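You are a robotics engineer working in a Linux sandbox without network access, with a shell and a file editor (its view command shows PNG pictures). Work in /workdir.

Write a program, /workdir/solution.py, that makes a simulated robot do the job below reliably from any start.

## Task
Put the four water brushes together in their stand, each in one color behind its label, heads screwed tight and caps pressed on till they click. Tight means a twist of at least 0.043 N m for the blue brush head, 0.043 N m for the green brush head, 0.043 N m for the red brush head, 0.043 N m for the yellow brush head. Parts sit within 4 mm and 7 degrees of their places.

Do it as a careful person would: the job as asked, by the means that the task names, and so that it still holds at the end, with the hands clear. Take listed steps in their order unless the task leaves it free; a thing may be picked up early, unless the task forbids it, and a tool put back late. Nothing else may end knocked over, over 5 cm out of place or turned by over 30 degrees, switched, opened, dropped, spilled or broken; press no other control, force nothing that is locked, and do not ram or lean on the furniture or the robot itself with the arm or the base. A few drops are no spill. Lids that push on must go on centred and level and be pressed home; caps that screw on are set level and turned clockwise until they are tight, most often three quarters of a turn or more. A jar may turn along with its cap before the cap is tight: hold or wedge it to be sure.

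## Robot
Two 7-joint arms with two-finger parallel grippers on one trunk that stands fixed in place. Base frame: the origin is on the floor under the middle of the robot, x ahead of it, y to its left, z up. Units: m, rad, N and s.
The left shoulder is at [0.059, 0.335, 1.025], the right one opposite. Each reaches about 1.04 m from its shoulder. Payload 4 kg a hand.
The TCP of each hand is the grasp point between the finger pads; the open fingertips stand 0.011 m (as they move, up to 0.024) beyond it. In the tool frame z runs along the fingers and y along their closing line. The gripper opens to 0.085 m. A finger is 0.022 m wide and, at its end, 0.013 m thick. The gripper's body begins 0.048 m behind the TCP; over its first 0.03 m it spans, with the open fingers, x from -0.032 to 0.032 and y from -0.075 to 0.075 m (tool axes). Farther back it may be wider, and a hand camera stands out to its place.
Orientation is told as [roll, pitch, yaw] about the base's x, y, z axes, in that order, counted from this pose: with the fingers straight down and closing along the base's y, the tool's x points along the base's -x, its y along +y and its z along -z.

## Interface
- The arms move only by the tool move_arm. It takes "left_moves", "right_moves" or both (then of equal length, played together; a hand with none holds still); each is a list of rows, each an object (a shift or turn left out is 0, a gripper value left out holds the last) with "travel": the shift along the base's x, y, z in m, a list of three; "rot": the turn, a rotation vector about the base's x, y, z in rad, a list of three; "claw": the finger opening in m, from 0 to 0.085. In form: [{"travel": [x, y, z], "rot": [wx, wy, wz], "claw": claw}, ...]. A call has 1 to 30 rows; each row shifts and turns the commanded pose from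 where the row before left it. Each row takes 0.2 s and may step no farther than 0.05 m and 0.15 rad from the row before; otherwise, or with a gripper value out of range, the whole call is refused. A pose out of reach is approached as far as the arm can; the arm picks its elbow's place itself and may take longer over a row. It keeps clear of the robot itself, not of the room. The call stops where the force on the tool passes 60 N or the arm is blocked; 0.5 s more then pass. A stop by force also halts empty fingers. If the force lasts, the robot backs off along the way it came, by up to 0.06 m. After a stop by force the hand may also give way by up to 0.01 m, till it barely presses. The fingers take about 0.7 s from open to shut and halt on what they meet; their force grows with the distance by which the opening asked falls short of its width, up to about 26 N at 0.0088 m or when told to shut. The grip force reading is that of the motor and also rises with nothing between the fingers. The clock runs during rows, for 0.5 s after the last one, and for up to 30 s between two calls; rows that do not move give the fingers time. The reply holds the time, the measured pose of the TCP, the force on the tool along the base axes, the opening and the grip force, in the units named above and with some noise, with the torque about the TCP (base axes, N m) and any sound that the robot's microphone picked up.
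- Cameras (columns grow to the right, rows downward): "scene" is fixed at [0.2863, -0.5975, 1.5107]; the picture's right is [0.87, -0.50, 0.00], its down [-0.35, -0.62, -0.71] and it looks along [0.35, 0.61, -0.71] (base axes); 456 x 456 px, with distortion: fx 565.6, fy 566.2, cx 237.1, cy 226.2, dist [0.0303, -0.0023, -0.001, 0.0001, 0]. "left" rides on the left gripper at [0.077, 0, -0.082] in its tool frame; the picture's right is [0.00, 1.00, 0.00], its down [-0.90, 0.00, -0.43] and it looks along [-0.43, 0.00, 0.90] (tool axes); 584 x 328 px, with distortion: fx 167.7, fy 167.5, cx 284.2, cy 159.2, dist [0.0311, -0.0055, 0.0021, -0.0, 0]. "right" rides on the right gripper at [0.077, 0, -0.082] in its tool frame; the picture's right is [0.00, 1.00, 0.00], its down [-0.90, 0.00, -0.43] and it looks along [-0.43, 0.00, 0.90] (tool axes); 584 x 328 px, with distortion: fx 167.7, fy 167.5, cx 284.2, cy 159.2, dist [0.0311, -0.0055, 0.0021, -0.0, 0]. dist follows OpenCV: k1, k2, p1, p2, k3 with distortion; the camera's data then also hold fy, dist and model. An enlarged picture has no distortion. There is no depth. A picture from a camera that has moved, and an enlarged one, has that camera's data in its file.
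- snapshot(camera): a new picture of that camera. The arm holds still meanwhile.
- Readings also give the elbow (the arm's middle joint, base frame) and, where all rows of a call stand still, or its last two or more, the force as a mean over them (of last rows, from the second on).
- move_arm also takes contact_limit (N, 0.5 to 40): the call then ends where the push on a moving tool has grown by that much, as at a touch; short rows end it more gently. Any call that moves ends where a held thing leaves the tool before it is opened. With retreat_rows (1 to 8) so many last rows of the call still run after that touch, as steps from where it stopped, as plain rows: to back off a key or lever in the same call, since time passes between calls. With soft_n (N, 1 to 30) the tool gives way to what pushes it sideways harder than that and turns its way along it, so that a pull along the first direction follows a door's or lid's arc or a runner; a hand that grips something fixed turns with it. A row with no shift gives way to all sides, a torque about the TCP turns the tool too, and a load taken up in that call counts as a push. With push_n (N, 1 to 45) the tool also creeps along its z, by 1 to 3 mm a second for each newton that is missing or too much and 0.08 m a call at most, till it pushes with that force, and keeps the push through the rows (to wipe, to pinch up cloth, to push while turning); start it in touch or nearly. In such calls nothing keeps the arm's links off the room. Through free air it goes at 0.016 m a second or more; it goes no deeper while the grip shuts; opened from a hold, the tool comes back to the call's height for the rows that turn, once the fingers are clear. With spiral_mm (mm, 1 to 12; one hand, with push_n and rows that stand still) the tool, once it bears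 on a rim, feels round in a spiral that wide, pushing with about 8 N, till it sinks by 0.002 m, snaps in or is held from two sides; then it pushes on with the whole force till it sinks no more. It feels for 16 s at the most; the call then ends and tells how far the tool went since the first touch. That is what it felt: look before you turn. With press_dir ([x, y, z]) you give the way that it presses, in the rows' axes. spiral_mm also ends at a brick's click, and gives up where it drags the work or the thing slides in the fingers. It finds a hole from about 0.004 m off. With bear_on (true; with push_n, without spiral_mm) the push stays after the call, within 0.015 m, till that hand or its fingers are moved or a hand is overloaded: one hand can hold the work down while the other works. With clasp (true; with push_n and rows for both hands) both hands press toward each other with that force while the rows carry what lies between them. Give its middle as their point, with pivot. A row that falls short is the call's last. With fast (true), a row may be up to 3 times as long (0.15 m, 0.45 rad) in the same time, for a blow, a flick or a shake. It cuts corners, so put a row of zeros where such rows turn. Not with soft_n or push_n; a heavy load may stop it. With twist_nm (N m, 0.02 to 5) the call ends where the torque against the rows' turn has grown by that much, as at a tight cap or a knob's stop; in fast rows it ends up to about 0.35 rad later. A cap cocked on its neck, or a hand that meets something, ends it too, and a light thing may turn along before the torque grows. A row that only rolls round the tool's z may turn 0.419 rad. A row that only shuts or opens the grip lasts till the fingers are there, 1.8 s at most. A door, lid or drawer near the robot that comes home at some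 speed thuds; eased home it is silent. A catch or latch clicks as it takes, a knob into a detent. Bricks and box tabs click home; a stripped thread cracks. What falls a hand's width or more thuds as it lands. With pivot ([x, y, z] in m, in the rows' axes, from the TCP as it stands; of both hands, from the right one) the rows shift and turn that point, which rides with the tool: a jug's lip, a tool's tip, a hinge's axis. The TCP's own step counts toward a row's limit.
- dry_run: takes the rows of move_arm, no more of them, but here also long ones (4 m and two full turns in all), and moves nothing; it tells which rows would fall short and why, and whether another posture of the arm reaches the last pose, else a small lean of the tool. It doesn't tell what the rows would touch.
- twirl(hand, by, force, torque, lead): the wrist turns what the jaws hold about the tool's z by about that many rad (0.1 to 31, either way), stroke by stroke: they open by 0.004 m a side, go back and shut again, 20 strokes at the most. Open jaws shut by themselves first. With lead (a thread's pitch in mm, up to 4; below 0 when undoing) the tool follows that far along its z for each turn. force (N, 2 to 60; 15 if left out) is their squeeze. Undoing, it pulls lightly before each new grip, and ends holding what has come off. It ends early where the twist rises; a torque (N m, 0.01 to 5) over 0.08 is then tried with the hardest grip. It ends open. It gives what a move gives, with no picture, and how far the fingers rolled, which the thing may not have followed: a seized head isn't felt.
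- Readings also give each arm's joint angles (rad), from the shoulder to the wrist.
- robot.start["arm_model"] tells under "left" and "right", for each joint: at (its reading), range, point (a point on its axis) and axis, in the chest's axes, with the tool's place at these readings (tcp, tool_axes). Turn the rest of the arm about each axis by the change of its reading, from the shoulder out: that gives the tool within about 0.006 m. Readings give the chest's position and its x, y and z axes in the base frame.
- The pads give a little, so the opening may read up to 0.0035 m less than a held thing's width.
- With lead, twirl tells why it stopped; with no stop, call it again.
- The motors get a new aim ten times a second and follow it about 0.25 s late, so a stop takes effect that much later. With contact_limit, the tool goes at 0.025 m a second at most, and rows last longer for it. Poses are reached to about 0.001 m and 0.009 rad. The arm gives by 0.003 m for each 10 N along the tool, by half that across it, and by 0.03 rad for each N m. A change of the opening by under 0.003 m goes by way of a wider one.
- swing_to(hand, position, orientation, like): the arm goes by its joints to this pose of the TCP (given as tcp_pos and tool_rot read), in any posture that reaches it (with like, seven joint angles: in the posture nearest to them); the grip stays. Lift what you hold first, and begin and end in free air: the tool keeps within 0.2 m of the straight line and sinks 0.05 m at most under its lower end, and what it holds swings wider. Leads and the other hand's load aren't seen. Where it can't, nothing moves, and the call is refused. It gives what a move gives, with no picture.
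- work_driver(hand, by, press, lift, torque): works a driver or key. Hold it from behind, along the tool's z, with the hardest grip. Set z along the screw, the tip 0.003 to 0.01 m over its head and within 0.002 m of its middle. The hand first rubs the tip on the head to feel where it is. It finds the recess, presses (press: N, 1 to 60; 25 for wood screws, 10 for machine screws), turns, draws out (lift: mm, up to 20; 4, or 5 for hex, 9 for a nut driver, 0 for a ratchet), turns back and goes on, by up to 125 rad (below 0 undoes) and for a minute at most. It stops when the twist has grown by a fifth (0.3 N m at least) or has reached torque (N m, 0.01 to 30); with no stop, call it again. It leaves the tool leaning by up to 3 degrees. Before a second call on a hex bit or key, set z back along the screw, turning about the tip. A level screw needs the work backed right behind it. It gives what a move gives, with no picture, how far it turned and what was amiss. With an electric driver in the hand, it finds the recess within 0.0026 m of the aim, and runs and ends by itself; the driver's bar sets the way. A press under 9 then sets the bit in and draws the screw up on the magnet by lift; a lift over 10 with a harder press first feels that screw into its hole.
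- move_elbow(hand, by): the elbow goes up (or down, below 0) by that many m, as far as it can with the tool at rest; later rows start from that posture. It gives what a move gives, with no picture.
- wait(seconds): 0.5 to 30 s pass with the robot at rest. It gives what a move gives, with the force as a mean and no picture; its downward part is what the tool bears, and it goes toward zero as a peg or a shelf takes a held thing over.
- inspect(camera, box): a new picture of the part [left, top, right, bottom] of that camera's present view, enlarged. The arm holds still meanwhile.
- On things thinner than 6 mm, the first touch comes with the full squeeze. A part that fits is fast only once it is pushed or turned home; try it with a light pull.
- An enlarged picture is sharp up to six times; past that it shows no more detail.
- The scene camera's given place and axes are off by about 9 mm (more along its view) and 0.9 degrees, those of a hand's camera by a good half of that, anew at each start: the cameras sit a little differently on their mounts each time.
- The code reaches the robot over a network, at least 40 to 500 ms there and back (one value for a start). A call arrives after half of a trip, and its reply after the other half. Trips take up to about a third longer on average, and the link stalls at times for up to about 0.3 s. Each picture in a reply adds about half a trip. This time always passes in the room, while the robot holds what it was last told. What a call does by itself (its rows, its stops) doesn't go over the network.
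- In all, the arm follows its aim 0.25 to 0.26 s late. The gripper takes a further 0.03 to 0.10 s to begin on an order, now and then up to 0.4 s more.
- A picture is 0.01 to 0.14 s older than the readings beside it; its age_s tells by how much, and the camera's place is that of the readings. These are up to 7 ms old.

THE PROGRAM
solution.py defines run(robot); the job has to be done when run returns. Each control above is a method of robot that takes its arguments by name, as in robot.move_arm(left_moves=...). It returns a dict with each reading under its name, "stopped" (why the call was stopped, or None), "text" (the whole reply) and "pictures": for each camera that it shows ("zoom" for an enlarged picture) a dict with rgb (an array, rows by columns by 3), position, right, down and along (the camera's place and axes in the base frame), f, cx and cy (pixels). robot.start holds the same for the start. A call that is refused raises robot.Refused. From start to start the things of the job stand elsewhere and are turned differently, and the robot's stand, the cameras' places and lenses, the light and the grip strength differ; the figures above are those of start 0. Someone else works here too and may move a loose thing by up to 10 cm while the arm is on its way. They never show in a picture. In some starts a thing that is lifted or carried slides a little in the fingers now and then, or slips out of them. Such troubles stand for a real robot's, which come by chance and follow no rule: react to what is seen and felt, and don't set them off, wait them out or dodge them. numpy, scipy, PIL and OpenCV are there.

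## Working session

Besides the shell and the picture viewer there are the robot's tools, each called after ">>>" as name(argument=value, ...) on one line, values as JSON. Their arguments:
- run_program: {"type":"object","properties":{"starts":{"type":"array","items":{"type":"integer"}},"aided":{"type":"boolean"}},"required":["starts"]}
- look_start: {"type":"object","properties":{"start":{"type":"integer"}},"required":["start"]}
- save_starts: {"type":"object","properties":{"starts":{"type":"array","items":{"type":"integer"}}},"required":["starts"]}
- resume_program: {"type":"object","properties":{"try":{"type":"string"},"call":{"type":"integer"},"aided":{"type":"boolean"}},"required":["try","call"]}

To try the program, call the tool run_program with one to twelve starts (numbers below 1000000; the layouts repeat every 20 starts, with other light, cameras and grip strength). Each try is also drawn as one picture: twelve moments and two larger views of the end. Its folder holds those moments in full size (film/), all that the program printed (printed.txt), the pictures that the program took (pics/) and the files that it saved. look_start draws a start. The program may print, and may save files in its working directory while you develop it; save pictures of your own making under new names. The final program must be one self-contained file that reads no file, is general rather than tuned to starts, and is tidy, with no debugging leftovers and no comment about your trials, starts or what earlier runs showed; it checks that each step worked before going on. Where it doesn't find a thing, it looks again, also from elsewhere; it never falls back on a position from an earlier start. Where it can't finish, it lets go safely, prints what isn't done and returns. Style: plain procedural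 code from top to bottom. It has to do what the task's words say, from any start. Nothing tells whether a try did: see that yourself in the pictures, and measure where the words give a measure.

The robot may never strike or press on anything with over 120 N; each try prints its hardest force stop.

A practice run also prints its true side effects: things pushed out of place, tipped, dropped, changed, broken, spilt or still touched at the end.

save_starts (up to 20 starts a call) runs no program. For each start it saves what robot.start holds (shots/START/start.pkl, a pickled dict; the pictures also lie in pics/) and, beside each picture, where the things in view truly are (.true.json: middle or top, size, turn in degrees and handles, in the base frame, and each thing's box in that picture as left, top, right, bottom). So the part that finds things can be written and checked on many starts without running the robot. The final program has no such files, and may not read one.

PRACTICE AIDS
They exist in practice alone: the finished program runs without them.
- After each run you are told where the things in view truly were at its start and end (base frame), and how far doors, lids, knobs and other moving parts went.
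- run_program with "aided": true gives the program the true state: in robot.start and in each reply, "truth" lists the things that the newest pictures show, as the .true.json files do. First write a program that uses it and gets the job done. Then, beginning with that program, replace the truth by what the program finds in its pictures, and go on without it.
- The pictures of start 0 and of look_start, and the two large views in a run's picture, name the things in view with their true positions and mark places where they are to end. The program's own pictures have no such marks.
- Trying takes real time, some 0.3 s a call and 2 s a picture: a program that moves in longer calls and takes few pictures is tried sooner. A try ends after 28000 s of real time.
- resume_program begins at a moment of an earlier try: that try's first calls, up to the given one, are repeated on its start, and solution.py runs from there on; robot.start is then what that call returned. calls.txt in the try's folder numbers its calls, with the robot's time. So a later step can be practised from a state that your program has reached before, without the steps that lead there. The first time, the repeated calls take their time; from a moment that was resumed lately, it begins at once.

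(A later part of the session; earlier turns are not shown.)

>>> run_program(starts=[44,45,47,53,54,56,57,59,43,51,55,52], aided=true)

```text
start 44: the program ran to its end; ended at 1540 s after 754 calls; force stops 0; side effects: none; picture: runs/022_start44/film.png
truly, at the start (base frame, m): water brush stand middle [0.567, 0.012, 0.781], turned -86.0 degrees; blue brush barrel middle [0.605, 0.251, 0.782], turned 0.0 degrees; green brush barrel middle [0.497, 0.251, 0.782], turned 0.0 degrees; red brush barrel middle [0.659, 0.361, 0.782], turned 0.0 degrees; yellow brush barrel middle [0.551, 0.361, 0.782], turned 0.0 degrees; blue brush head middle [0.528, -0.27, 0.792], turned -90.0 degrees; blue brush cap middle [0.63, -0.384, 0.789], turned -57.0 degrees; green brush head middle [0.528, -0.39, 0.793], turned -90.0 degrees; green brush cap middle [0.629, -0.258, 0.789], turned -44.0 degrees; red brush head middle [0.528, -0.21, 0.795], turned -90.0 degrees; red brush cap middle [0.618, -0.33, 0.789], turned -90.0 degrees; yellow brush head middle [0.515, -0.334, 0.794], turned 29.0 degrees; yellow brush cap middle [0.618, -0.21, 0.789], turned -90.0 degrees; brush head board middle [0.578, -0.3, 0.771], turned -90.0 degrees; brush barrel board middle [0.578, 0.3, 0.768], turned -90.0 degrees; water brush leaflet middle [0.822, 0.0, 0.895], turned -90.0 degrees
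truly, at the end (base frame, m): water brush stand middle [0.567, 0.012, 0.781], turned -86.0 degrees; blue brush barrel middle [0.569, 0.103, 0.817], turned 91.0 degrees; green brush barrel middle [0.573, 0.042, 0.817], turned 92.0 degrees; red brush barrel middle [0.577, -0.017, 0.817], turned 91.0 degrees; yellow brush barrel middle [0.581, -0.077, 0.817], turned 91.0 degrees; blue brush head middle [0.569, 0.103, 0.878], turned 81.0 degrees; blue brush cap middle [0.569, 0.103, 0.897], turned 67.0 degrees; green brush head middle [0.573, 0.042, 0.88], turned 122.0 degrees; green brush cap middle [0.573, 0.042, 0.897], turned 140.0 degrees; red brush head middle [0.577, -0.017, 0.881], turned 82.0 degrees; red brush cap middle [0.577, -0.017, 0.897], turned -164.0 degrees; yellow brush head middle [0.581, -0.077, 0.881], turned 171.0 degrees; yellow brush cap middle [0.581, -0.077, 0.897], turned 73.0 degrees; brush barrel board middle [0.578, 0.3, 0.768], turned -90.0 degrees; brush head board middle [0.578, -0.3, 0.771], turned -90.0 degrees; empty half pan middle [0.795, -0.485, 0.767], turned -108.0 degrees
truly, parts that move: watercolour set lid turns from 0 (shut) to 184 (open) degrees: -0 at the start, -0 to -0 on the way, -0 at the end
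[1539.6] All four brushes are together.

start 45: the program ran to its end; ended at 1660 s after 916 calls; force stops 0; side effects: none; picture: runs/022_start45/film.png
truly, at the start (base frame, m): water brush stand middle [0.691, -0.005, 0.781], turned -78.0 degrees; blue brush barrel middle [0.699, 0.242, 0.782], turned -1.0 degrees; green brush barrel middle [0.591, 0.243, 0.782], turned -1.0 degrees; red brush barrel middle [0.754, 0.351, 0.782], turned -1.0 degrees; yellow brush barrel middle [0.646, 0.352, 0.782], turned -1.0 degrees; blue brush head middle [0.628, -0.27, 0.792], turned -90.0 degrees; blue brush cap middle [0.732, -0.384, 0.789], turned -47.0 degrees; green brush head middle [0.62, -0.382, 0.793], turned 77.0 degrees; green brush cap middle [0.718, -0.27, 0.789], turned -90.0 degrees; red brush head middle [0.64, -0.201, 0.795], turned -123.0 degrees; red brush cap middle [0.718, -0.33, 0.789], turned -90.0 degrees; yellow brush head middle [0.628, -0.33, 0.794], turned -90.0 degrees; yellow brush cap middle [0.718, -0.21, 0.789], turned -90.0 degrees; brush barrel board middle [0.672, 0.291, 0.768], turned -91.0 degrees
truly, at the end (base frame, m): water brush stand middle [0.691, -0.005, 0.781], turned -79.0 degrees; blue brush barrel middle [0.681, 0.085, 0.817], turned 99.0 degrees; green brush barrel middle [0.693, 0.026, 0.817], turned 100.0 degrees; red brush barrel middle [0.705, -0.033, 0.817], turned 98.0 degrees; yellow brush barrel middle [0.716, -0.091, 0.817], turned 99.0 degrees; blue brush head middle [0.681, 0.085, 0.878], turned -131.0 degrees; blue brush cap middle [0.681, 0.085, 0.897], turned 45.0 degrees; green brush head middle [0.693, 0.026, 0.88], turned 36.0 degrees; green brush cap middle [0.693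, 0.026, 0.897], turned -129.0 degrees; red brush head middle [0.705, -0.033, 0.881], turned -55.0 degrees; red brush cap middle [0.705, -0.033, 0.897], turned -148.0 degrees; yellow brush head middle [0.717, -0.091, 0.881], turned 128.0 degrees; yellow brush cap middle [0.717, -0.091, 0.897], turned -68.0 degrees; brush barrel board middle [0.672, 0.291, 0.768], turned -91.0 degrees; brush head board middle [0.677, -0.3, 0.771], turned -90.0 degrees
truly, parts that move: watercolour set lid turns from 0 (shut) to 184 (open) degrees: -0 at the start, -0 to -0 on the way, -0 at the end
[1660.2] All four brushes are together.

start 47: the program ran to its end; ended at 1655 s after 804 calls; force stops 0; side effects: none; picture: runs/022_start47/film.png
truly, at the start (base frame, m): water brush stand middle [0.466, -0.039, 0.781], turned -94.0 degrees; blue brush barrel middle [0.487, 0.198, 0.782], turned 1.0 degrees; green brush barrel middle [0.379, 0.196, 0.782], turned 1.0 degrees; red brush barrel middle [0.539, 0.309, 0.782], turned 1.0 degrees; yellow brush barrel middle [0.431, 0.307, 0.782], turned 1.0 degrees; blue brush head middle [0.429, -0.332, 0.792], turned -93.0 degrees; blue brush cap middle [0.514, -0.456, 0.789], turned -93.0 degrees; green brush head middle [0.424, -0.452, 0.793], turned -93.0 degrees; green brush cap middle [0.519, -0.336, 0.789], turned -93.0 degrees; red brush head middle [0.436, -0.262, 0.795], turned 91.0 degrees; red brush cap middle [0.516, -0.396, 0.789], turned -93.0 degrees; yellow brush head middle [0.426, -0.392, 0.794], turned -93.0 degrees; yellow brush cap middle [0.522, -0.277, 0.789], turned -93.0 degrees; brush head board middle [0.478, -0.365, 0.771], turned -93.0 degrees; watercolour set lid middle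 [0.734, -0.425, 0.779], turned to -0.0 degrees (shut 0.0, open 184.0); pocket watercolour set middle [0.735, -0.425, 0.768], turned -86.0 degrees
truly, at the end (base frame, m): water brush stand middle [0.409, -0.07, 0.781], turned -93.0 degrees; blue brush barrel middle [0.422, 0.019, 0.817], turned 84.0 degrees; green brush barrel middle [0.418, -0.041, 0.817], turned 85.0 degrees; red brush barrel middle [0.415, -0.101, 0.817], turned 84.0 degrees; yellow brush barrel middle [0.411, -0.161, 0.817], turned 84.0 degrees; blue brush head middle [0.422, 0.019, 0.878], turned 11.0 degrees; blue brush cap middle [0.422, 0.019, 0.897], turned 94.0 degrees; green brush head middle [0.418, -0.041, 0.88], turned -159.0 degrees; green brush cap middle [0.418, -0.041, 0.897], turned -105.0 degrees; red brush head middle [0.415, -0.101, 0.881], turned 152.0 degrees; red brush cap middle [0.415, -0.101, 0.897], turned -175.0 degrees; yellow brush head middle [0.411, -0.161, 0.881], turned -170.0 degrees; yellow brush cap middle [0.411, -0.161, 0.897], turned 72.0 degrees; brush head board middle [0.477, -0.364, 0.771], turned -93.0 degrees; brush barrel board middle [0.459, 0.246, 0.768], turned -89.0 degrees; watercolour set lid middle [0.734, -0.425, 0.779], turned to -0.0 degrees (shut 0.0, open 184.0)
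truly, parts that move: watercolour set lid turns from 0 (shut) to 184 (open) degrees: -0 at the start, -0 to -0 on the way, -0 at the end
[1655.2] All four brushes are together.

start 53: the program ran to its end; ended at 1363 s after 763 calls; force stops 0; side effects: none; picture: runs/022_start53/film.png
truly, at the start (base frame, m): water brush stand middle [0.567, 0.002, 0.781], turned -89.0 degrees; blue brush barrel middle [0.563, 0.271, 0.782], turned 1.0 degrees; green brush barrel middle [0.455, 0.268, 0.782], turned 1.0 degrees; red brush barrel middle [0.615, 0.382, 0.782], turned 1.0 degrees; yellow brush barrel middle [0.507, 0.38, 0.782], turned 1.0 degrees; blue brush head middle [0.463, -0.31, 0.792], turned 101.0 degrees; blue brush cap middle [0.565, -0.42, 0.789], turned -92.0 degrees; green brush head middle [0.475, -0.417, 0.793], turned -92.0 degrees; green brush cap middle [0.568, -0.3, 0.789], turned -92.0 degrees; red brush head middle [0.48, -0.237, 0.795], turned -92.0 degrees; red brush cap middle [0.563, -0.344, 0.789], turned 11.0 degrees; yellow brush head middle [0.477, -0.357, 0.794], turned -92.0 degrees; yellow brush cap middle [0.57, -0.24, 0.789], turned -92.0 degrees; brush head board middle [0.527, -0.329, 0.771], turned -92.0 degrees; water brush leaflet middle [0.772, 0.0, 0.895], turned -90.0 degrees; brush barrel board middle [0.535, 0.319, 0.768], turned -89.0 degrees
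truly, at the end (base frame, m): water brush stand middle [0.567, 0.002, 0.781], turned -89.0 degrees; blue brush barrel middle [0.574, 0.092, 0.817], turned 88.0 degrees; green brush barrel middle [0.574, 0.031, 0.817], turned 88.0 degrees; red brush barrel middle [0.575, -0.028, 0.817], turned 88.0 degrees; yellow brush barrel middle [0.576, -0.088, 0.817], turned 88.0 degrees; blue brush head middle [0.574, 0.092, 0.878], turned 169.0 degrees; blue brush cap middle [0.574, 0.092, 0.897], turned -153.0 degrees; green brush head middle [0.574, 0.031, 0.88], turned -34.0 degrees; green brush cap middle [0.574, 0.031, 0.897], turned -169.0 degrees; red brush head middle [0.575, -0.028, 0.881], turned 116.0 degrees; red brush cap middle [0.575, -0.028, 0.897], turned -49.0 degrees; yellow brush head middle [0.576, -0.088, 0.881], turned -154.0 degrees; yellow brush cap middle [0.576, -0.088, 0.897], turned 68.0 degrees; brush head board middle [0.527, -0.329, 0.771], turned -92.0 degrees; brush barrel board middle [0.535, 0.319, 0.768], turned -89.0 degrees; empty half pan middle [0.745, -0.485, 0.767], turned -108.0 degrees
truly, parts that move: watercolour set lid turns from 0 (shut) to 184 (open) degrees: -0 at the start, -0 to -0 on the way, -0 at the end
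[1362.5] All four brushes are together.

start 54: the program ran to its end; ended at 1395 s after 743 calls; force stops 0; side effects: none; picture: runs/022_start54/film.png
truly, at the start (base frame, m): water brush stand middle [0.564, 0.009, 0.781], turned -91.0 degrees; blue brush barrel middle [0.609, 0.272, 0.782], turned -1.0 degrees; green brush barrel middle [0.501, 0.273, 0.782], turned -1.0 degrees; red brush barrel middle [0.664, 0.382, 0.782], turned -1.0 degrees; yellow brush barrel middle [0.556, 0.383, 0.782], turned -1.0 degrees; blue brush head middle [0.53, -0.259, 0.792], turned -91.0 degrees; blue brush cap middle [0.617, -0.381, 0.789], turned -91.0 degrees; green brush head middle [0.527, -0.379, 0.793], turned -91.0 degrees; green brush cap middle [0.62, -0.261, 0.789], turned -91.0 degrees; red brush head middle [0.531, -0.199, 0.795], turned -91.0 degrees; red brush cap middle [0.619, -0.321, 0.789], turned -91.0 degrees; yellow brush head middle [0.516, -0.3, 0.794], turned 84.0 degrees; yellow brush cap middle [0.621, -0.201, 0.789], turned -91.0 degrees; brush head board middle [0.579, -0.29, 0.771], turned -91.0 degrees; watercolour set lid middle [0.835, -0.375, 0.779], turned to -0.0 degrees (shut 0.0, open 184.0); empty half pan middle [0.795, -0.485, 0.767], turned -108.0 degrees
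truly, at the end (base frame, m): water brush stand middle [0.564, 0.009, 0.781], turned -91.0 degrees; blue brush barrel middle [0.574, 0.099, 0.817], turned 87.0 degrees; green brush barrel middle [0.573, 0.039, 0.817], turned 86.0 degrees; red brush barrel middle [0.571, -0.021, 0.817], turned 86.0 degrees; yellow brush barrel middle [0.57, -0.081, 0.817], turned 86.0 degrees; blue brush head middle [0.574, 0.099, 0.878], turned -5.0 degrees; blue brush cap middle [0.574, 0.099, 0.897], turned 37.0 degrees; green brush head middle [0.573, 0.039, 0.88], turned 114.0 degrees; green brush cap middle [0.573, 0.039, 0.897], turned 100.0 degrees; red brush head middle [0.572, -0.021, 0.881], turned 95.0 degrees; red brush cap middle [0.572, -0.021, 0.897], turned 177.0 degrees; yellow brush head middle [0.57, -0.081, 0.881], turned 150.0 degrees; yellow brush cap middle [0.57, -0.081, 0.897], turned 76.0 degrees; brush barrel board middle [0.582, 0.322, 0.768], turned -91.0 degrees; brush head board middle [0.579, -0.29, 0.771], turned -91.0 degrees; empty half pan middle [0.795, -0.485, 0.767], turned -108.0 degrees
truly, parts that move: watercolour set lid turns from 0 (shut) to 184 (open) degrees: -0 at the start, -0 to -0 on the way, -0 at the end
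[1394.5] All four brushes are together.

start 56: the program ran to its end; ended at 1577 s after 753 calls; force stops 0; side effects: none; picture: runs/022_start56/film.png
truly, at the start (base frame, m): water brush stand middle [0.612, -0.057, 0.781], turned -87.0 degrees; blue brush barrel middle [0.599, 0.211, 0.782], turned 0.0 degrees; green brush barrel middle [0.491, 0.211, 0.782], turned 0.0 degrees; red brush barrel middle [0.653, 0.321, 0.782], turned 0.0 degrees; yellow brush barrel middle [0.545, 0.321, 0.782], turned 0.0 degrees; blue brush head middle [0.528, -0.309, 0.792], turned -33.0 degrees; blue brush cap middle [0.618, -0.44, 0.789], turned -90.0 degrees; green brush head middle [0.528, -0.44, 0.793], turned -90.0 degrees; green brush cap middle [0.634, -0.303, 0.789], turned 56.0 degrees; red brush head middle [0.528, -0.26, 0.795], turned -90.0 degrees; red brush cap middle [0.628, -0.386, 0.789], turned -117.0 degrees; yellow brush head middle [0.528, -0.38, 0.794], turned -90.0 degrees; yellow brush cap middle [0.618, -0.26, 0.789], turned -90.0 degrees; brush head board middle [0.578, -0.35, 0.771], turned -90.0 degrees; brush barrel board middle [0.572, 0.26, 0.768], turned -90.0 degrees
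truly, at the end (base frame, m): water brush stand middle [0.612, -0.057, 0.781], turned -87.0 degrees; blue brush barrel middle [0.616, 0.033, 0.817], turned 91.0 degrees; green brush barrel middle [0.619, -0.027, 0.817], turned 90.0 degrees; red brush barrel middle [0.621, -0.087, 0.817], turned 90.0 degrees; yellow brush barrel middle [0.624, -0.147, 0.817], turned 90.0 degrees; blue brush head middle [0.616, 0.033, 0.878], turned 143.0 degrees; blue brush cap middle [0.616, 0.033, 0.897], turned -177.0 degrees; green brush head middle [0.619, -0.027, 0.88], turned 130.0 degrees; green brush cap middle [0.619, -0.027, 0.897], turned -29.0 degrees; red brush head middle [0.621, -0.087, 0.881], turned 90.0 degrees; red brush cap middle [0.621, -0.087, 0.897], turned 146.0 degrees; yellow brush head middle [0.624, -0.147, 0.881], turned 50.0 degrees; yellow brush cap middle [0.624, -0.147, 0.897], turned 60.0 degrees; brush head board middle [0.578, -0.35, 0.771], turned -90.0 degrees; brush barrel board middle [0.572, 0.26, 0.768], turned -90.0 degrees; empty half pan middle [0.795, -0.535, 0.767], turned -108.0 degrees
truly, parts that move: watercolour set lid turns from 0 (shut) to 184 (open) degrees: -0 at the start, -0 to -0 on the way, -0 at the end
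[1577.2] All four brushes are together.

start 57: the program ran to its end; ended at 1574 s after 932 calls; force stops 0; side effects: none; picture: runs/022_start57/film.png
truly, at the start (base frame, m): water brush stand middle [0.597, 0.098, 0.781], turned -76.0 degrees; blue brush barrel middle [0.606, 0.358, 0.782], turned -3.0 degrees; green brush barrel middle [0.498, 0.363, 0.782], turned -3.0 degrees; red brush barrel middle [0.665, 0.465, 0.782], turned -3.0 degrees; yellow brush barrel middle [0.557, 0.47, 0.782], turned -3.0 degrees; blue brush head middle [0.528, -0.17, 0.792], turned -90.0 degrees; blue brush cap middle [0.618, -0.29, 0.789], turned -90.0 degrees; green brush head middle [0.528, -0.29, 0.793], turned -90.0 degrees; green brush cap middle [0.6, -0.16, 0.789], turned 51.0 degrees; red brush head middle [0.528, -0.11, 0.795], turned -90.0 degrees; red brush cap middle [0.608, -0.22, 0.789], turned -72.0 degrees; yellow brush head middle [0.528, -0.23, 0.794], turned -90.0 degrees; yellow brush cap middle [0.618, -0.11, 0.789], turned -90.0 degrees; brush head board middle [0.578, -0.2, 0.771], turned -90.0 degrees; brush barrel board middle [0.581, 0.408, 0.768], turned -93.0 degrees
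truly, at the end (base frame, m): water brush stand middle [0.597, 0.098, 0.781], turned -76.0 degrees; blue brush barrel middle [0.583, 0.188, 0.817], turned 102.0 degrees; green brush barrel middle [0.598, 0.129, 0.817], turned 102.0 degrees; red brush barrel middle [0.612, 0.071, 0.817], turned 102.0 degrees; yellow brush barrel middle [0.626, 0.013, 0.817], turned 102.0 degrees; blue brush head middle [0.583, 0.188, 0.878], turned -121.0 degrees; blue brush cap middle [0.583, 0.188, 0.897], turned 26.0 degrees; green brush head middle [0.598, 0.129, 0.88], turned 5.0 degrees; green brush cap middle [0.598, 0.129, 0.897], turned 26.0 degrees; red brush head middle [0.612, 0.071, 0.881], turned 14.0 degrees; red brush cap middle [0.612, 0.071, 0.897], turned 170.0 degrees; yellow brush head middle [0.626, 0.013, 0.881], turned 162.0 degrees; yellow brush cap middle [0.626, 0.013, 0.897], turned 85.0 degrees; brush barrel board middle [0.581, 0.408, 0.768], turned -93.0 degrees; brush head board middle [0.577, -0.2, 0.771], turned -90.0 degrees; empty half pan middle [0.795, -0.385, 0.767], turned -108.0 degrees
truly, parts that move: watercolour set lid turns from 0 (shut) to 184 (open) degrees: -0 at the start, -0 to -0 on the way, -0 at the end
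[ 633.2] green head: it left the fingers
[1325.7] red cap: it left the fingers
[1378.2] red cap: it was laid down for a better grip
[1426.7] red cap: it left the fingers
[1574.0] All four brushes are together.

start 59: the program ran to its end; ended at 1346 s after 760 calls; force stops 0; side effects: none; picture: runs/022_start59/film.png
truly, at the start (base frame, m): water brush stand middle [0.513, -0.017, 0.781], turned -92.0 degrees; blue brush barrel middle [0.506, 0.233, 0.782], turned -1.0 degrees; green brush barrel middle [0.398, 0.235, 0.782], turned -1.0 degrees; red brush barrel middle [0.561, 0.343, 0.782], turned -1.0 degrees; yellow brush barrel middle [0.453, 0.344, 0.782], turned -1.0 degrees; blue brush head middle [0.407, -0.296, 0.792], turned 44.0 degrees; blue brush cap middle [0.503, -0.42, 0.789], turned -88.0 degrees; green brush head middle [0.431, -0.421, 0.793], turned -84.0 degrees; green brush cap middle [0.508, -0.292, 0.789], turned -84.0 degrees; red brush head middle [0.412, -0.242, 0.795], turned -84.0 degrees; red brush cap middle [0.514, -0.352, 0.789], turned -84.0 degrees; yellow brush head middle [0.425, -0.361, 0.794], turned -84.0 degrees; yellow brush cap middle [0.502, -0.233, 0.789], turned -84.0 degrees; brush head board middle [0.471, -0.326, 0.771], turned -84.0 degrees; watercolour set lid middle [0.734, -0.375, 0.779], turned to -0.0 degrees (shut 0.0, open 184.0); pocket watercolour set middle [0.735, -0.375, 0.768], turned -86.0 degrees
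truly, at the end (base frame, m): water brush stand middle [0.513, -0.017, 0.781], turned -92.0 degrees; blue brush barrel middle [0.524, 0.073, 0.817], turned 85.0 degrees; green brush barrel middle [0.522, 0.013, 0.817], turned 85.0 degrees; red brush barrel middle [0.52, -0.047, 0.817], turned 86.0 degrees; yellow brush barrel middle [0.518, -0.107, 0.817], turned 86.0 degrees; blue brush head middle [0.524, 0.073, 0.878], turned 131.0 degrees; blue brush cap middle [0.524, 0.073, 0.897], turned -159.0 degrees; green brush head middle [0.522, 0.013, 0.88], turned -137.0 degrees; green brush cap middle [0.522, 0.013, 0.897], turned -15.0 degrees; red brush head middle [0.52, -0.047, 0.881], turned -33.0 degrees; red brush cap middle [0.52, -0.047, 0.897], turned -27.0 degrees; yellow brush head middle [0.518, -0.107, 0.881], turned -28.0 degrees; yellow brush cap middle [0.518, -0.107, 0.897], turned 74.0 degrees; brush head board middle [0.471, -0.326, 0.771], turned -84.0 degrees; brush barrel board middle [0.479, 0.283, 0.768], turned -91.0 degrees; empty half pan middle [0.695, -0.485, 0.767], turned -108.0 degrees
truly, parts that move: watercolour set lid turns from 0 (shut) to 184 (open) degrees: -0 at the start, -0 to -0 on the way, -0 at the end
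[1345.5] All four brushes are together.

start 43: the program ran to its end; ended at 1526 s after 780 calls; force stops 0; side effects: none; picture: runs/022_start43/film.png
truly, at the start (base frame, m): water brush stand middle [0.555, 0.009, 0.781], turned -83.0 degrees; blue brush barrel middle [0.555, 0.251, 0.782], turned 0.0 degrees; green brush barrel middle [0.447, 0.251, 0.782], turned 0.0 degrees; red brush barrel middle [0.609, 0.361, 0.782], turned 0.0 degrees; yellow brush barrel middle [0.501, 0.361, 0.782], turned 0.0 degrees; blue brush head middle [0.478, -0.256, 0.792], turned -96.0 degrees; blue brush cap middle [0.556, -0.385, 0.789], turned -96.0 degrees; green brush head middle [0.466, -0.376, 0.793], turned -96.0 degrees; green brush cap middle [0.568, -0.265, 0.789], turned -96.0 degrees; red brush head middle [0.484, -0.197, 0.795], turned -96.0 degrees; red brush cap middle [0.562, -0.325, 0.789], turned -96.0 degrees; yellow brush head middle [0.472, -0.316, 0.794], turned -96.0 degrees; yellow brush cap middle [0.574, -0.205, 0.789], turned -96.0 degrees; brush head board middle [0.525, -0.291, 0.771], turned -96.0 degrees; brush barrel board middle [0.528, 0.3, 0.768], turned -90.0 degrees; water brush leaflet middle [0.772, 0.0, 0.895], turned -90.0 degrees
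truly, at the end (base frame, m): water brush stand middle [0.555, 0.009, 0.781], turned -83.0 degrees; blue brush barrel middle [0.552, 0.1, 0.817], turned 95.0 degrees; green brush barrel middle [0.559, 0.04, 0.817], turned 95.0 degrees; red brush barrel middle [0.567, -0.019, 0.817], turned 96.0 degrees; yellow brush barrel middle [0.575, -0.079, 0.817], turned 95.0 degrees; blue brush head middle [0.552, 0.1, 0.878], turned 80.0 degrees; blue brush cap middle [0.552, 0.1, 0.897], turned -150.0 degrees; green brush head middle [0.559, 0.04, 0.88], turned -20.0 degrees; green brush cap middle [0.559, 0.04, 0.897], turned -158.0 degrees; red brush head middle [0.567, -0.019, 0.881], turned 96.0 degrees; red brush cap middle [0.567, -0.019, 0.897], turned -157.0 degrees; yellow brush head middle [0.575, -0.079, 0.881], turned -164.0 degrees; yellow brush cap middle [0.575, -0.079, 0.897], turned 72.0 degrees; brush barrel board middle [0.528, 0.3, 0.768], turned -90.0 degrees; brush head board middle [0.525, -0.291, 0.771], turned -96.0 degrees; empty half pan middle [0.745, -0.485, 0.767], turned -108.0 degrees
truly, parts that move: watercolour set lid turns from 0 (shut) to 184 (open) degrees: -0 at the start, -0 to -0 on the way, -0 at the end
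[ 869.1] red head: it did not go into its place
[1525.8] All four brushes are together.

start 51: the program ran to its end; ended at 1617 s after 834 calls; force stops 0; side effects: none; picture: runs/022_start51/film.png
truly, at the start (base frame, m): water brush stand middle [0.683, -0.002, 0.781], turned -103.0 degrees; blue brush barrel middle [0.688, 0.257, 0.782], turned 0.0 degrees; green brush barrel middle [0.58, 0.257, 0.782], turned 0.0 degrees; red brush barrel middle [0.741, 0.368, 0.782], turned 0.0 degrees; yellow brush barrel middle [0.633, 0.367, 0.782], turned 0.0 degrees; blue brush head middle [0.628, -0.27, 0.792], turned -90.0 degrees; blue brush cap middle [0.718, -0.39, 0.789], turned -90.0 degrees; green brush head middle [0.628, -0.39, 0.793], turned -90.0 degrees; green brush cap middle [0.677, -0.251, 0.775], turned 65.0 degrees; red brush head middle [0.61, -0.212, 0.795], turned -21.0 degrees; red brush cap middle [0.718, -0.33, 0.789], turned -90.0 degrees; yellow brush head middle [0.628, -0.33, 0.794], turned -90.0 degrees; yellow brush cap middle [0.715, -0.229, 0.789], turned -73.0 degrees; brush head board middle [0.678, -0.3, 0.771], turned -90.0 degrees
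truly, at the end (base frame, m): water brush stand middle [0.683, -0.002, 0.781], turned -104.0 degrees; blue brush barrel middle [0.712, 0.084, 0.817], turned 74.0 degrees; green brush barrel middle [0.698, 0.026, 0.817], turned 74.0 degrees; red brush barrel middle [0.684, -0.032, 0.817], turned 74.0 degrees; yellow brush barrel middle [0.67, -0.091, 0.817], turned 74.0 degrees; blue brush head middle [0.712, 0.084, 0.878], turned 86.0 degrees; blue brush cap middle [0.712, 0.084, 0.897], turned -15.0 degrees; green brush head middle [0.698, 0.026, 0.88], turned -115.0 degrees; green brush cap middle [0.698, 0.026, 0.897], turned 32.0 degrees; red brush head middle [0.684, -0.032, 0.881], turned -78.0 degrees; red brush cap middle [0.684, -0.032, 0.897], turned 7.0 degrees; yellow brush head middle [0.67, -0.091, 0.881], turned -176.0 degrees; yellow brush cap middle [0.67, -0.091, 0.897], turned 84.0 degrees; brush barrel board middle [0.661, 0.306, 0.768], turned -90.0 degrees; brush head board middle [0.678, -0.3, 0.771], turned -90.0 degrees
truly, parts that move: watercolour set lid turns from 0 (shut) to 184 (open) degrees: -0 at the start, -0 to -0 on the way, -0 at the end
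[1617.2] All four brushes are together.

start 55: the program ran to its end; ended at 1398 s after 827 calls; force stops 0; side effects: none; picture: runs/022_start55/film.png
truly, at the start (base frame, m): water brush stand middle [0.659, -0.004, 0.781], turned -90.0 degrees; blue brush barrel middle [0.651, 0.266, 0.782], turned -4.0 degrees; green brush barrel middle [0.544, 0.274, 0.782], turned -4.0 degrees; red brush barrel middle [0.713, 0.372, 0.782], turned -4.0 degrees; yellow brush barrel middle [0.606, 0.38, 0.782], turned -4.0 degrees; blue brush head middle [0.573, -0.284, 0.792], turned -135.0 degrees; blue brush cap middle [0.663, -0.385, 0.789], turned -89.0 degrees; green brush head middle [0.583, -0.371, 0.793], turned -35.0 degrees; green brush cap middle [0.661, -0.265, 0.789], turned -89.0 degrees; red brush head middle [0.57, -0.207, 0.795], turned -89.0 degrees; red brush cap middle [0.662, -0.325, 0.789], turned -89.0 degrees; yellow brush head middle [0.572, -0.327, 0.794], turned -89.0 degrees; yellow brush cap middle [0.66, -0.205, 0.789], turned -89.0 degrees; brush head board middle [0.622, -0.296, 0.771], turned -89.0 degrees; brush barrel board middle [0.628, 0.317, 0.768], turned -94.0 degrees
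truly, at the end (base frame, m): water brush stand middle [0.658, -0.004, 0.781], turned -91.0 degrees; blue brush barrel middle [0.667, 0.086, 0.817], turned 87.0 degrees; green brush barrel middle [0.667, 0.026, 0.817], turned 87.0 degrees; red brush barrel middle [0.666, -0.034, 0.817], turned 87.0 degrees; yellow brush barrel middle [0.665, -0.094, 0.817], turned 87.0 degrees; blue brush head middle [0.667, 0.086, 0.878], turned -138.0 degrees; blue brush cap middle [0.667, 0.086, 0.897], turned 10.0 degrees; green brush head middle [0.667, 0.026, 0.88], turned -67.0 degrees; green brush cap middle [0.667, 0.026, 0.897], turned -59.0 degrees; red brush head middle [0.666, -0.034, 0.881], turned 28.0 degrees; red brush cap middle [0.666, -0.034, 0.897], turned -28.0 degrees; yellow brush head middle [0.665, -0.094, 0.881], turned 77.0 degrees; yellow brush cap middle [0.665, -0.094, 0.897], turned 78.0 degrees; brush barrel board middle [0.628, 0.317, 0.768], turned -94.0 degrees; brush head board middle [0.621, -0.296, 0.771], turned -89.0 degrees
truly, parts that move: watercolour set lid turns from 0 (shut) to 184 (open) degrees: -0 at the start, -0 to -0 on the way, -0 at the end
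[1398.0] All four brushes are together.

start 52: the program ran to its end; ended at 1336 s after 770 calls; force stops 0; side effects: none; picture: runs/022_start52/film.png
truly, at the start (base frame, m): water brush stand middle [0.56, -0.045, 0.781], turned -98.0 degrees; blue brush barrel middle [0.6, 0.214, 0.782], turned -3.0 degrees; green brush barrel middle [0.492, 0.22, 0.782], turned -3.0 degrees; red brush barrel middle [0.66, 0.321, 0.782], turned -3.0 degrees; yellow brush barrel middle [0.552, 0.327, 0.782], turned -3.0 degrees; blue brush head middle [0.538, -0.32, 0.792], turned 148.0 degrees; blue brush cap middle [0.613, -0.434, 0.789], turned -89.0 degrees; green brush head middle [0.523, -0.436, 0.793], turned -89.0 degrees; green brush cap middle [0.611, -0.314, 0.789], turned -89.0 degrees; red brush head middle [0.519, -0.256, 0.795], turned -89.0 degrees; red brush cap middle [0.612, -0.374, 0.789], turned -89.0 degrees; yellow brush head middle [0.522, -0.376, 0.794], turned -89.0 degrees; yellow brush cap middle [0.626, -0.247, 0.789], turned -143.0 degrees; brush barrel board middle [0.576, 0.264, 0.768], turned -93.0 degrees; brush head board middle [0.571, -0.345, 0.771], turned -89.0 degrees
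truly, at the end (base frame, m): water brush stand middle [0.56, -0.045, 0.781], turned -98.0 degrees; blue brush barrel middle [0.58, 0.043, 0.817], turned 80.0 degrees; green brush barrel middle [0.572, -0.017, 0.817], turned 80.0 degrees; red brush barrel middle [0.563, -0.076, 0.817], turned 82.0 degrees; yellow brush barrel middle [0.555, -0.136, 0.817], turned 81.0 degrees; blue brush head middle [0.58, 0.043, 0.878], turned -28.0 degrees; blue brush cap middle [0.58, 0.043, 0.897], turned 74.0 degrees; green brush head middle [0.572, -0.017, 0.88], turned 132.0 degrees; green brush cap middle [0.572, -0.017, 0.897], turned -165.0 degrees; red brush head middle [0.563, -0.076, 0.881], turned 94.0 degrees; red brush cap middle [0.563, -0.076, 0.897], turned -165.0 degrees; yellow brush head middle [0.555, -0.136, 0.881], turned 53.0 degrees; yellow brush cap middle [0.555, -0.136, 0.897], turned 34.0 degrees; brush head board middle [0.572, -0.345, 0.771], turned -89.0 degrees; brush barrel board middle [0.576, 0.264, 0.768], turned -93.0 degrees; empty half pan middle [0.795, -0.535, 0.767], turned -108.0 degrees
truly, parts that move: watercolour set lid turns from 0 (shut) to 184 (open) degrees: -0 at the start, -0 to -0 on the way, -0 at the end
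[1336.4] All four brushes are together.
```

```bash
cd /workdir && cat lg.sh tl.sh && grep -n "fit_stand\|calibrate (" runs/022_start47/log.txt | cut -c1-220 | head -30
```

```text
#!/bin/bash
# lg.sh run [pattern] : the notes of a run's log
grep -v "move_arm\|swing_to \[\| wait \|inspect" runs/$1/log.txt | cut -c1-${W:-200}
#!/bin/bash
# tl.sh run t0 t1
awk -v a=$2 -v b=$3 '{t=$0; if (t ~ /^\[/) {sub(/^\[ */,"",t); T=t+0}; if (T>=a && T<=b) print}' runs/$1/log.txt | sed "s/move_arm //; s/'//g; s/  */ /g" | cut -c1-${W:-230}
91:[ 156.8]    # calibrate (3.9s) ('left', [-3.8, 0.3, -12.1, 2.4, -5.4, -2.6, -2.7], [410.4, -70.7, 802.1], -92.66, ['blue', 'green', 'red', 'yellow'])
131:[ 224.1]    # calibrate (2.0s) ('right', [0.6, -1.1, 5.7, 0.5, 0.2, -6.5, -2.9], [410.4, -70.6, 801.9], -92.77, ['blue', 'green', 'red', 'yellow'])
156:[ 256.0]    # fit_stand (0.1s) (True, [0.8], [410.9, -70.8, 801.9], -92.73, [0.41, -0.07, 0.781], -93.0)
204:[ 317.4]    # fit_stand (0.2s) (True, [0.45, 0.72], [410.3, -69.9, 801.9], -92.7, [0.41, -0.07, 0.781], -93.0)
222:[ 331.4]    # fit_stand (0.1s) (True, [0.84], [410.0, -68.5, 801.9], -92.64, [0.41, -0.07, 0.781], -93.0)
232:[ 337.3]    # fit_stand (0.1s) (True, [0.89], [410.6, -70.5, 801.9], -92.64, [0.41, -0.07, 0.781], -93.0)
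276:[ 387.3]    # fit_stand (0.2s) (True, [0.87, 0.76], [410.5, -70.3, 801.9], -92.83, [0.41, -0.07, 0.781], -93.0)
295:[ 402.5]    # fit_stand (0.1s) (True, [0.84], [410.3, -69.8, 801.9], -92.87, [0.41, -0.07, 0.781], -93.0)
307:[ 417.2]    # fit_stand (0.2s) (True, [0.93], [410.6, -70.1, 801.9], -92.74, [0.41, -0.07, 0.781], -93.0)
347:[ 472.4]    # fit_stand (0.2s) (True, [0.93, 0.83], [410.4, -70.2, 801.9], -92.85, [0.41, -0.07, 0.781], -93.0)
365:[ 486.4]    # fit_stand (0.1s) (True, [0.81], [410.3, -70.0, 801.9], -92.96, [0.41, -0.07, 0.781], -93.0)
375:[ 491.9]    # fit_stand (0.2s) (True, [0.93], [410.1, -70.5, 801.9], -92.74, [0.41, -0.07, 0.781], -93.0)
416:[ 545.1]    # fit_stand (0.2s) (True, [0.93, 0.74], [410.0, -70.4, 801.9], -92.78, [0.41, -0.07, 0.781], -93.0)
434:[ 559.1]    # fit_stand (0.1s) (True, [0.81], [409.6, -70.1, 801.9], -93.16, [0.41, -0.07, 0.781], -93.0)
449:[ 581.6]    # fit_stand (0.1s) (True, [0.94], [410.0, -70.3, 801.9], -92.9, [0.41, -0.07, 0.781], -93.0)
492:[ 628.4]    # fit_stand (0.2s) (True, [0.93, 0.46], [410.0, -70.4, 801.9], -92.86, [0.41, -0.07, 0.781], -93.0)
573:[ 737.1]    # fit_stand (0.2s) (True, [0.88], [409.7, -71.5, 801.9], -92.58, [0.41, -0.07, 0.781], -93.0)
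587:[ 752.5]    # fit_stand (0.1s) (True, [0.92], [410.6, -70.2, 801.9], -92.8, [0.41, -0.07, 0.781], -93.0)
632:[ 811.3]    # fit_stand (0.2s) (True, [0.91, 0.67], [410.6, -70.3, 801.9], -92.78, [0.41, -0.07, 0.781], -93.0)
714:[ 937.9]    # fit_stand (0.1s) (True, [0.88], [410.3, -71.5, 801.9], -92.77, [0.41, -0.07, 0.781], -93.0)
727:[ 953.5]    # fit_stand (0.1s) (True, [0.92], [410.5, -70.6, 801.9], -92.9, [0.41, -0.07, 0.781], -93.0)
739:[ 959.0]    # fit_stand (0.1s) (True, [0.92], [410.7, -70.3, 801.9], -92.79, [0.41, -0.07, 0.781], -93.0)
777:[ 995.4]    # fit_stand (0.2s) (True, [0.9, 0.74], [410.7, -70.4, 801.9], -92.79, [0.41, -0.07, 0.781], -93.0)
857:[1119.0]    # fit_stand (0.1s) (True, [0.81], [410.4, -70.5, 801.9], -92.76, [0.41, -0.07, 0.781], -93.0)
871:[1133.0]    # fit_stand (0.1s) (True, [0.86], [410.5, -71.2, 801.9], -92.93, [0.41, -0.07, 0.781], -93.0)
912:[1183.8]    # fit_stand (0.2s) (True, [0.86, 0.69], [410.6, -71.2, 801.9], -92.89, [0.41, -0.07, 0.781], -93.0)
1008:[1323.4]    # fit_stand (0.1s) (True, [0.77], [409.7, -71.1, 801.9], -93.42, [0.409, -0.07, 0.781], -93.0)
1023:[1342.9]    # fit_stand (0.1s) (True, [0.9], [409.1, -70.6, 801.9], -93.48, [0.409, -0.07, 0.781], -93.0)
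1065:[1400.6]    # fit_stand (0.2s) (True, [0.9, 0.82], [409.0, -70.8, 801.9], -93.46, [0.409, -0.07, 0.781], -93.0)
1084:[1414.8]    # fit_stand (0.1s) (True, [0.85], [409.1, -71.2, 801.9], -93.41, [0.409, -0.07, 0.781], -93.0)
```

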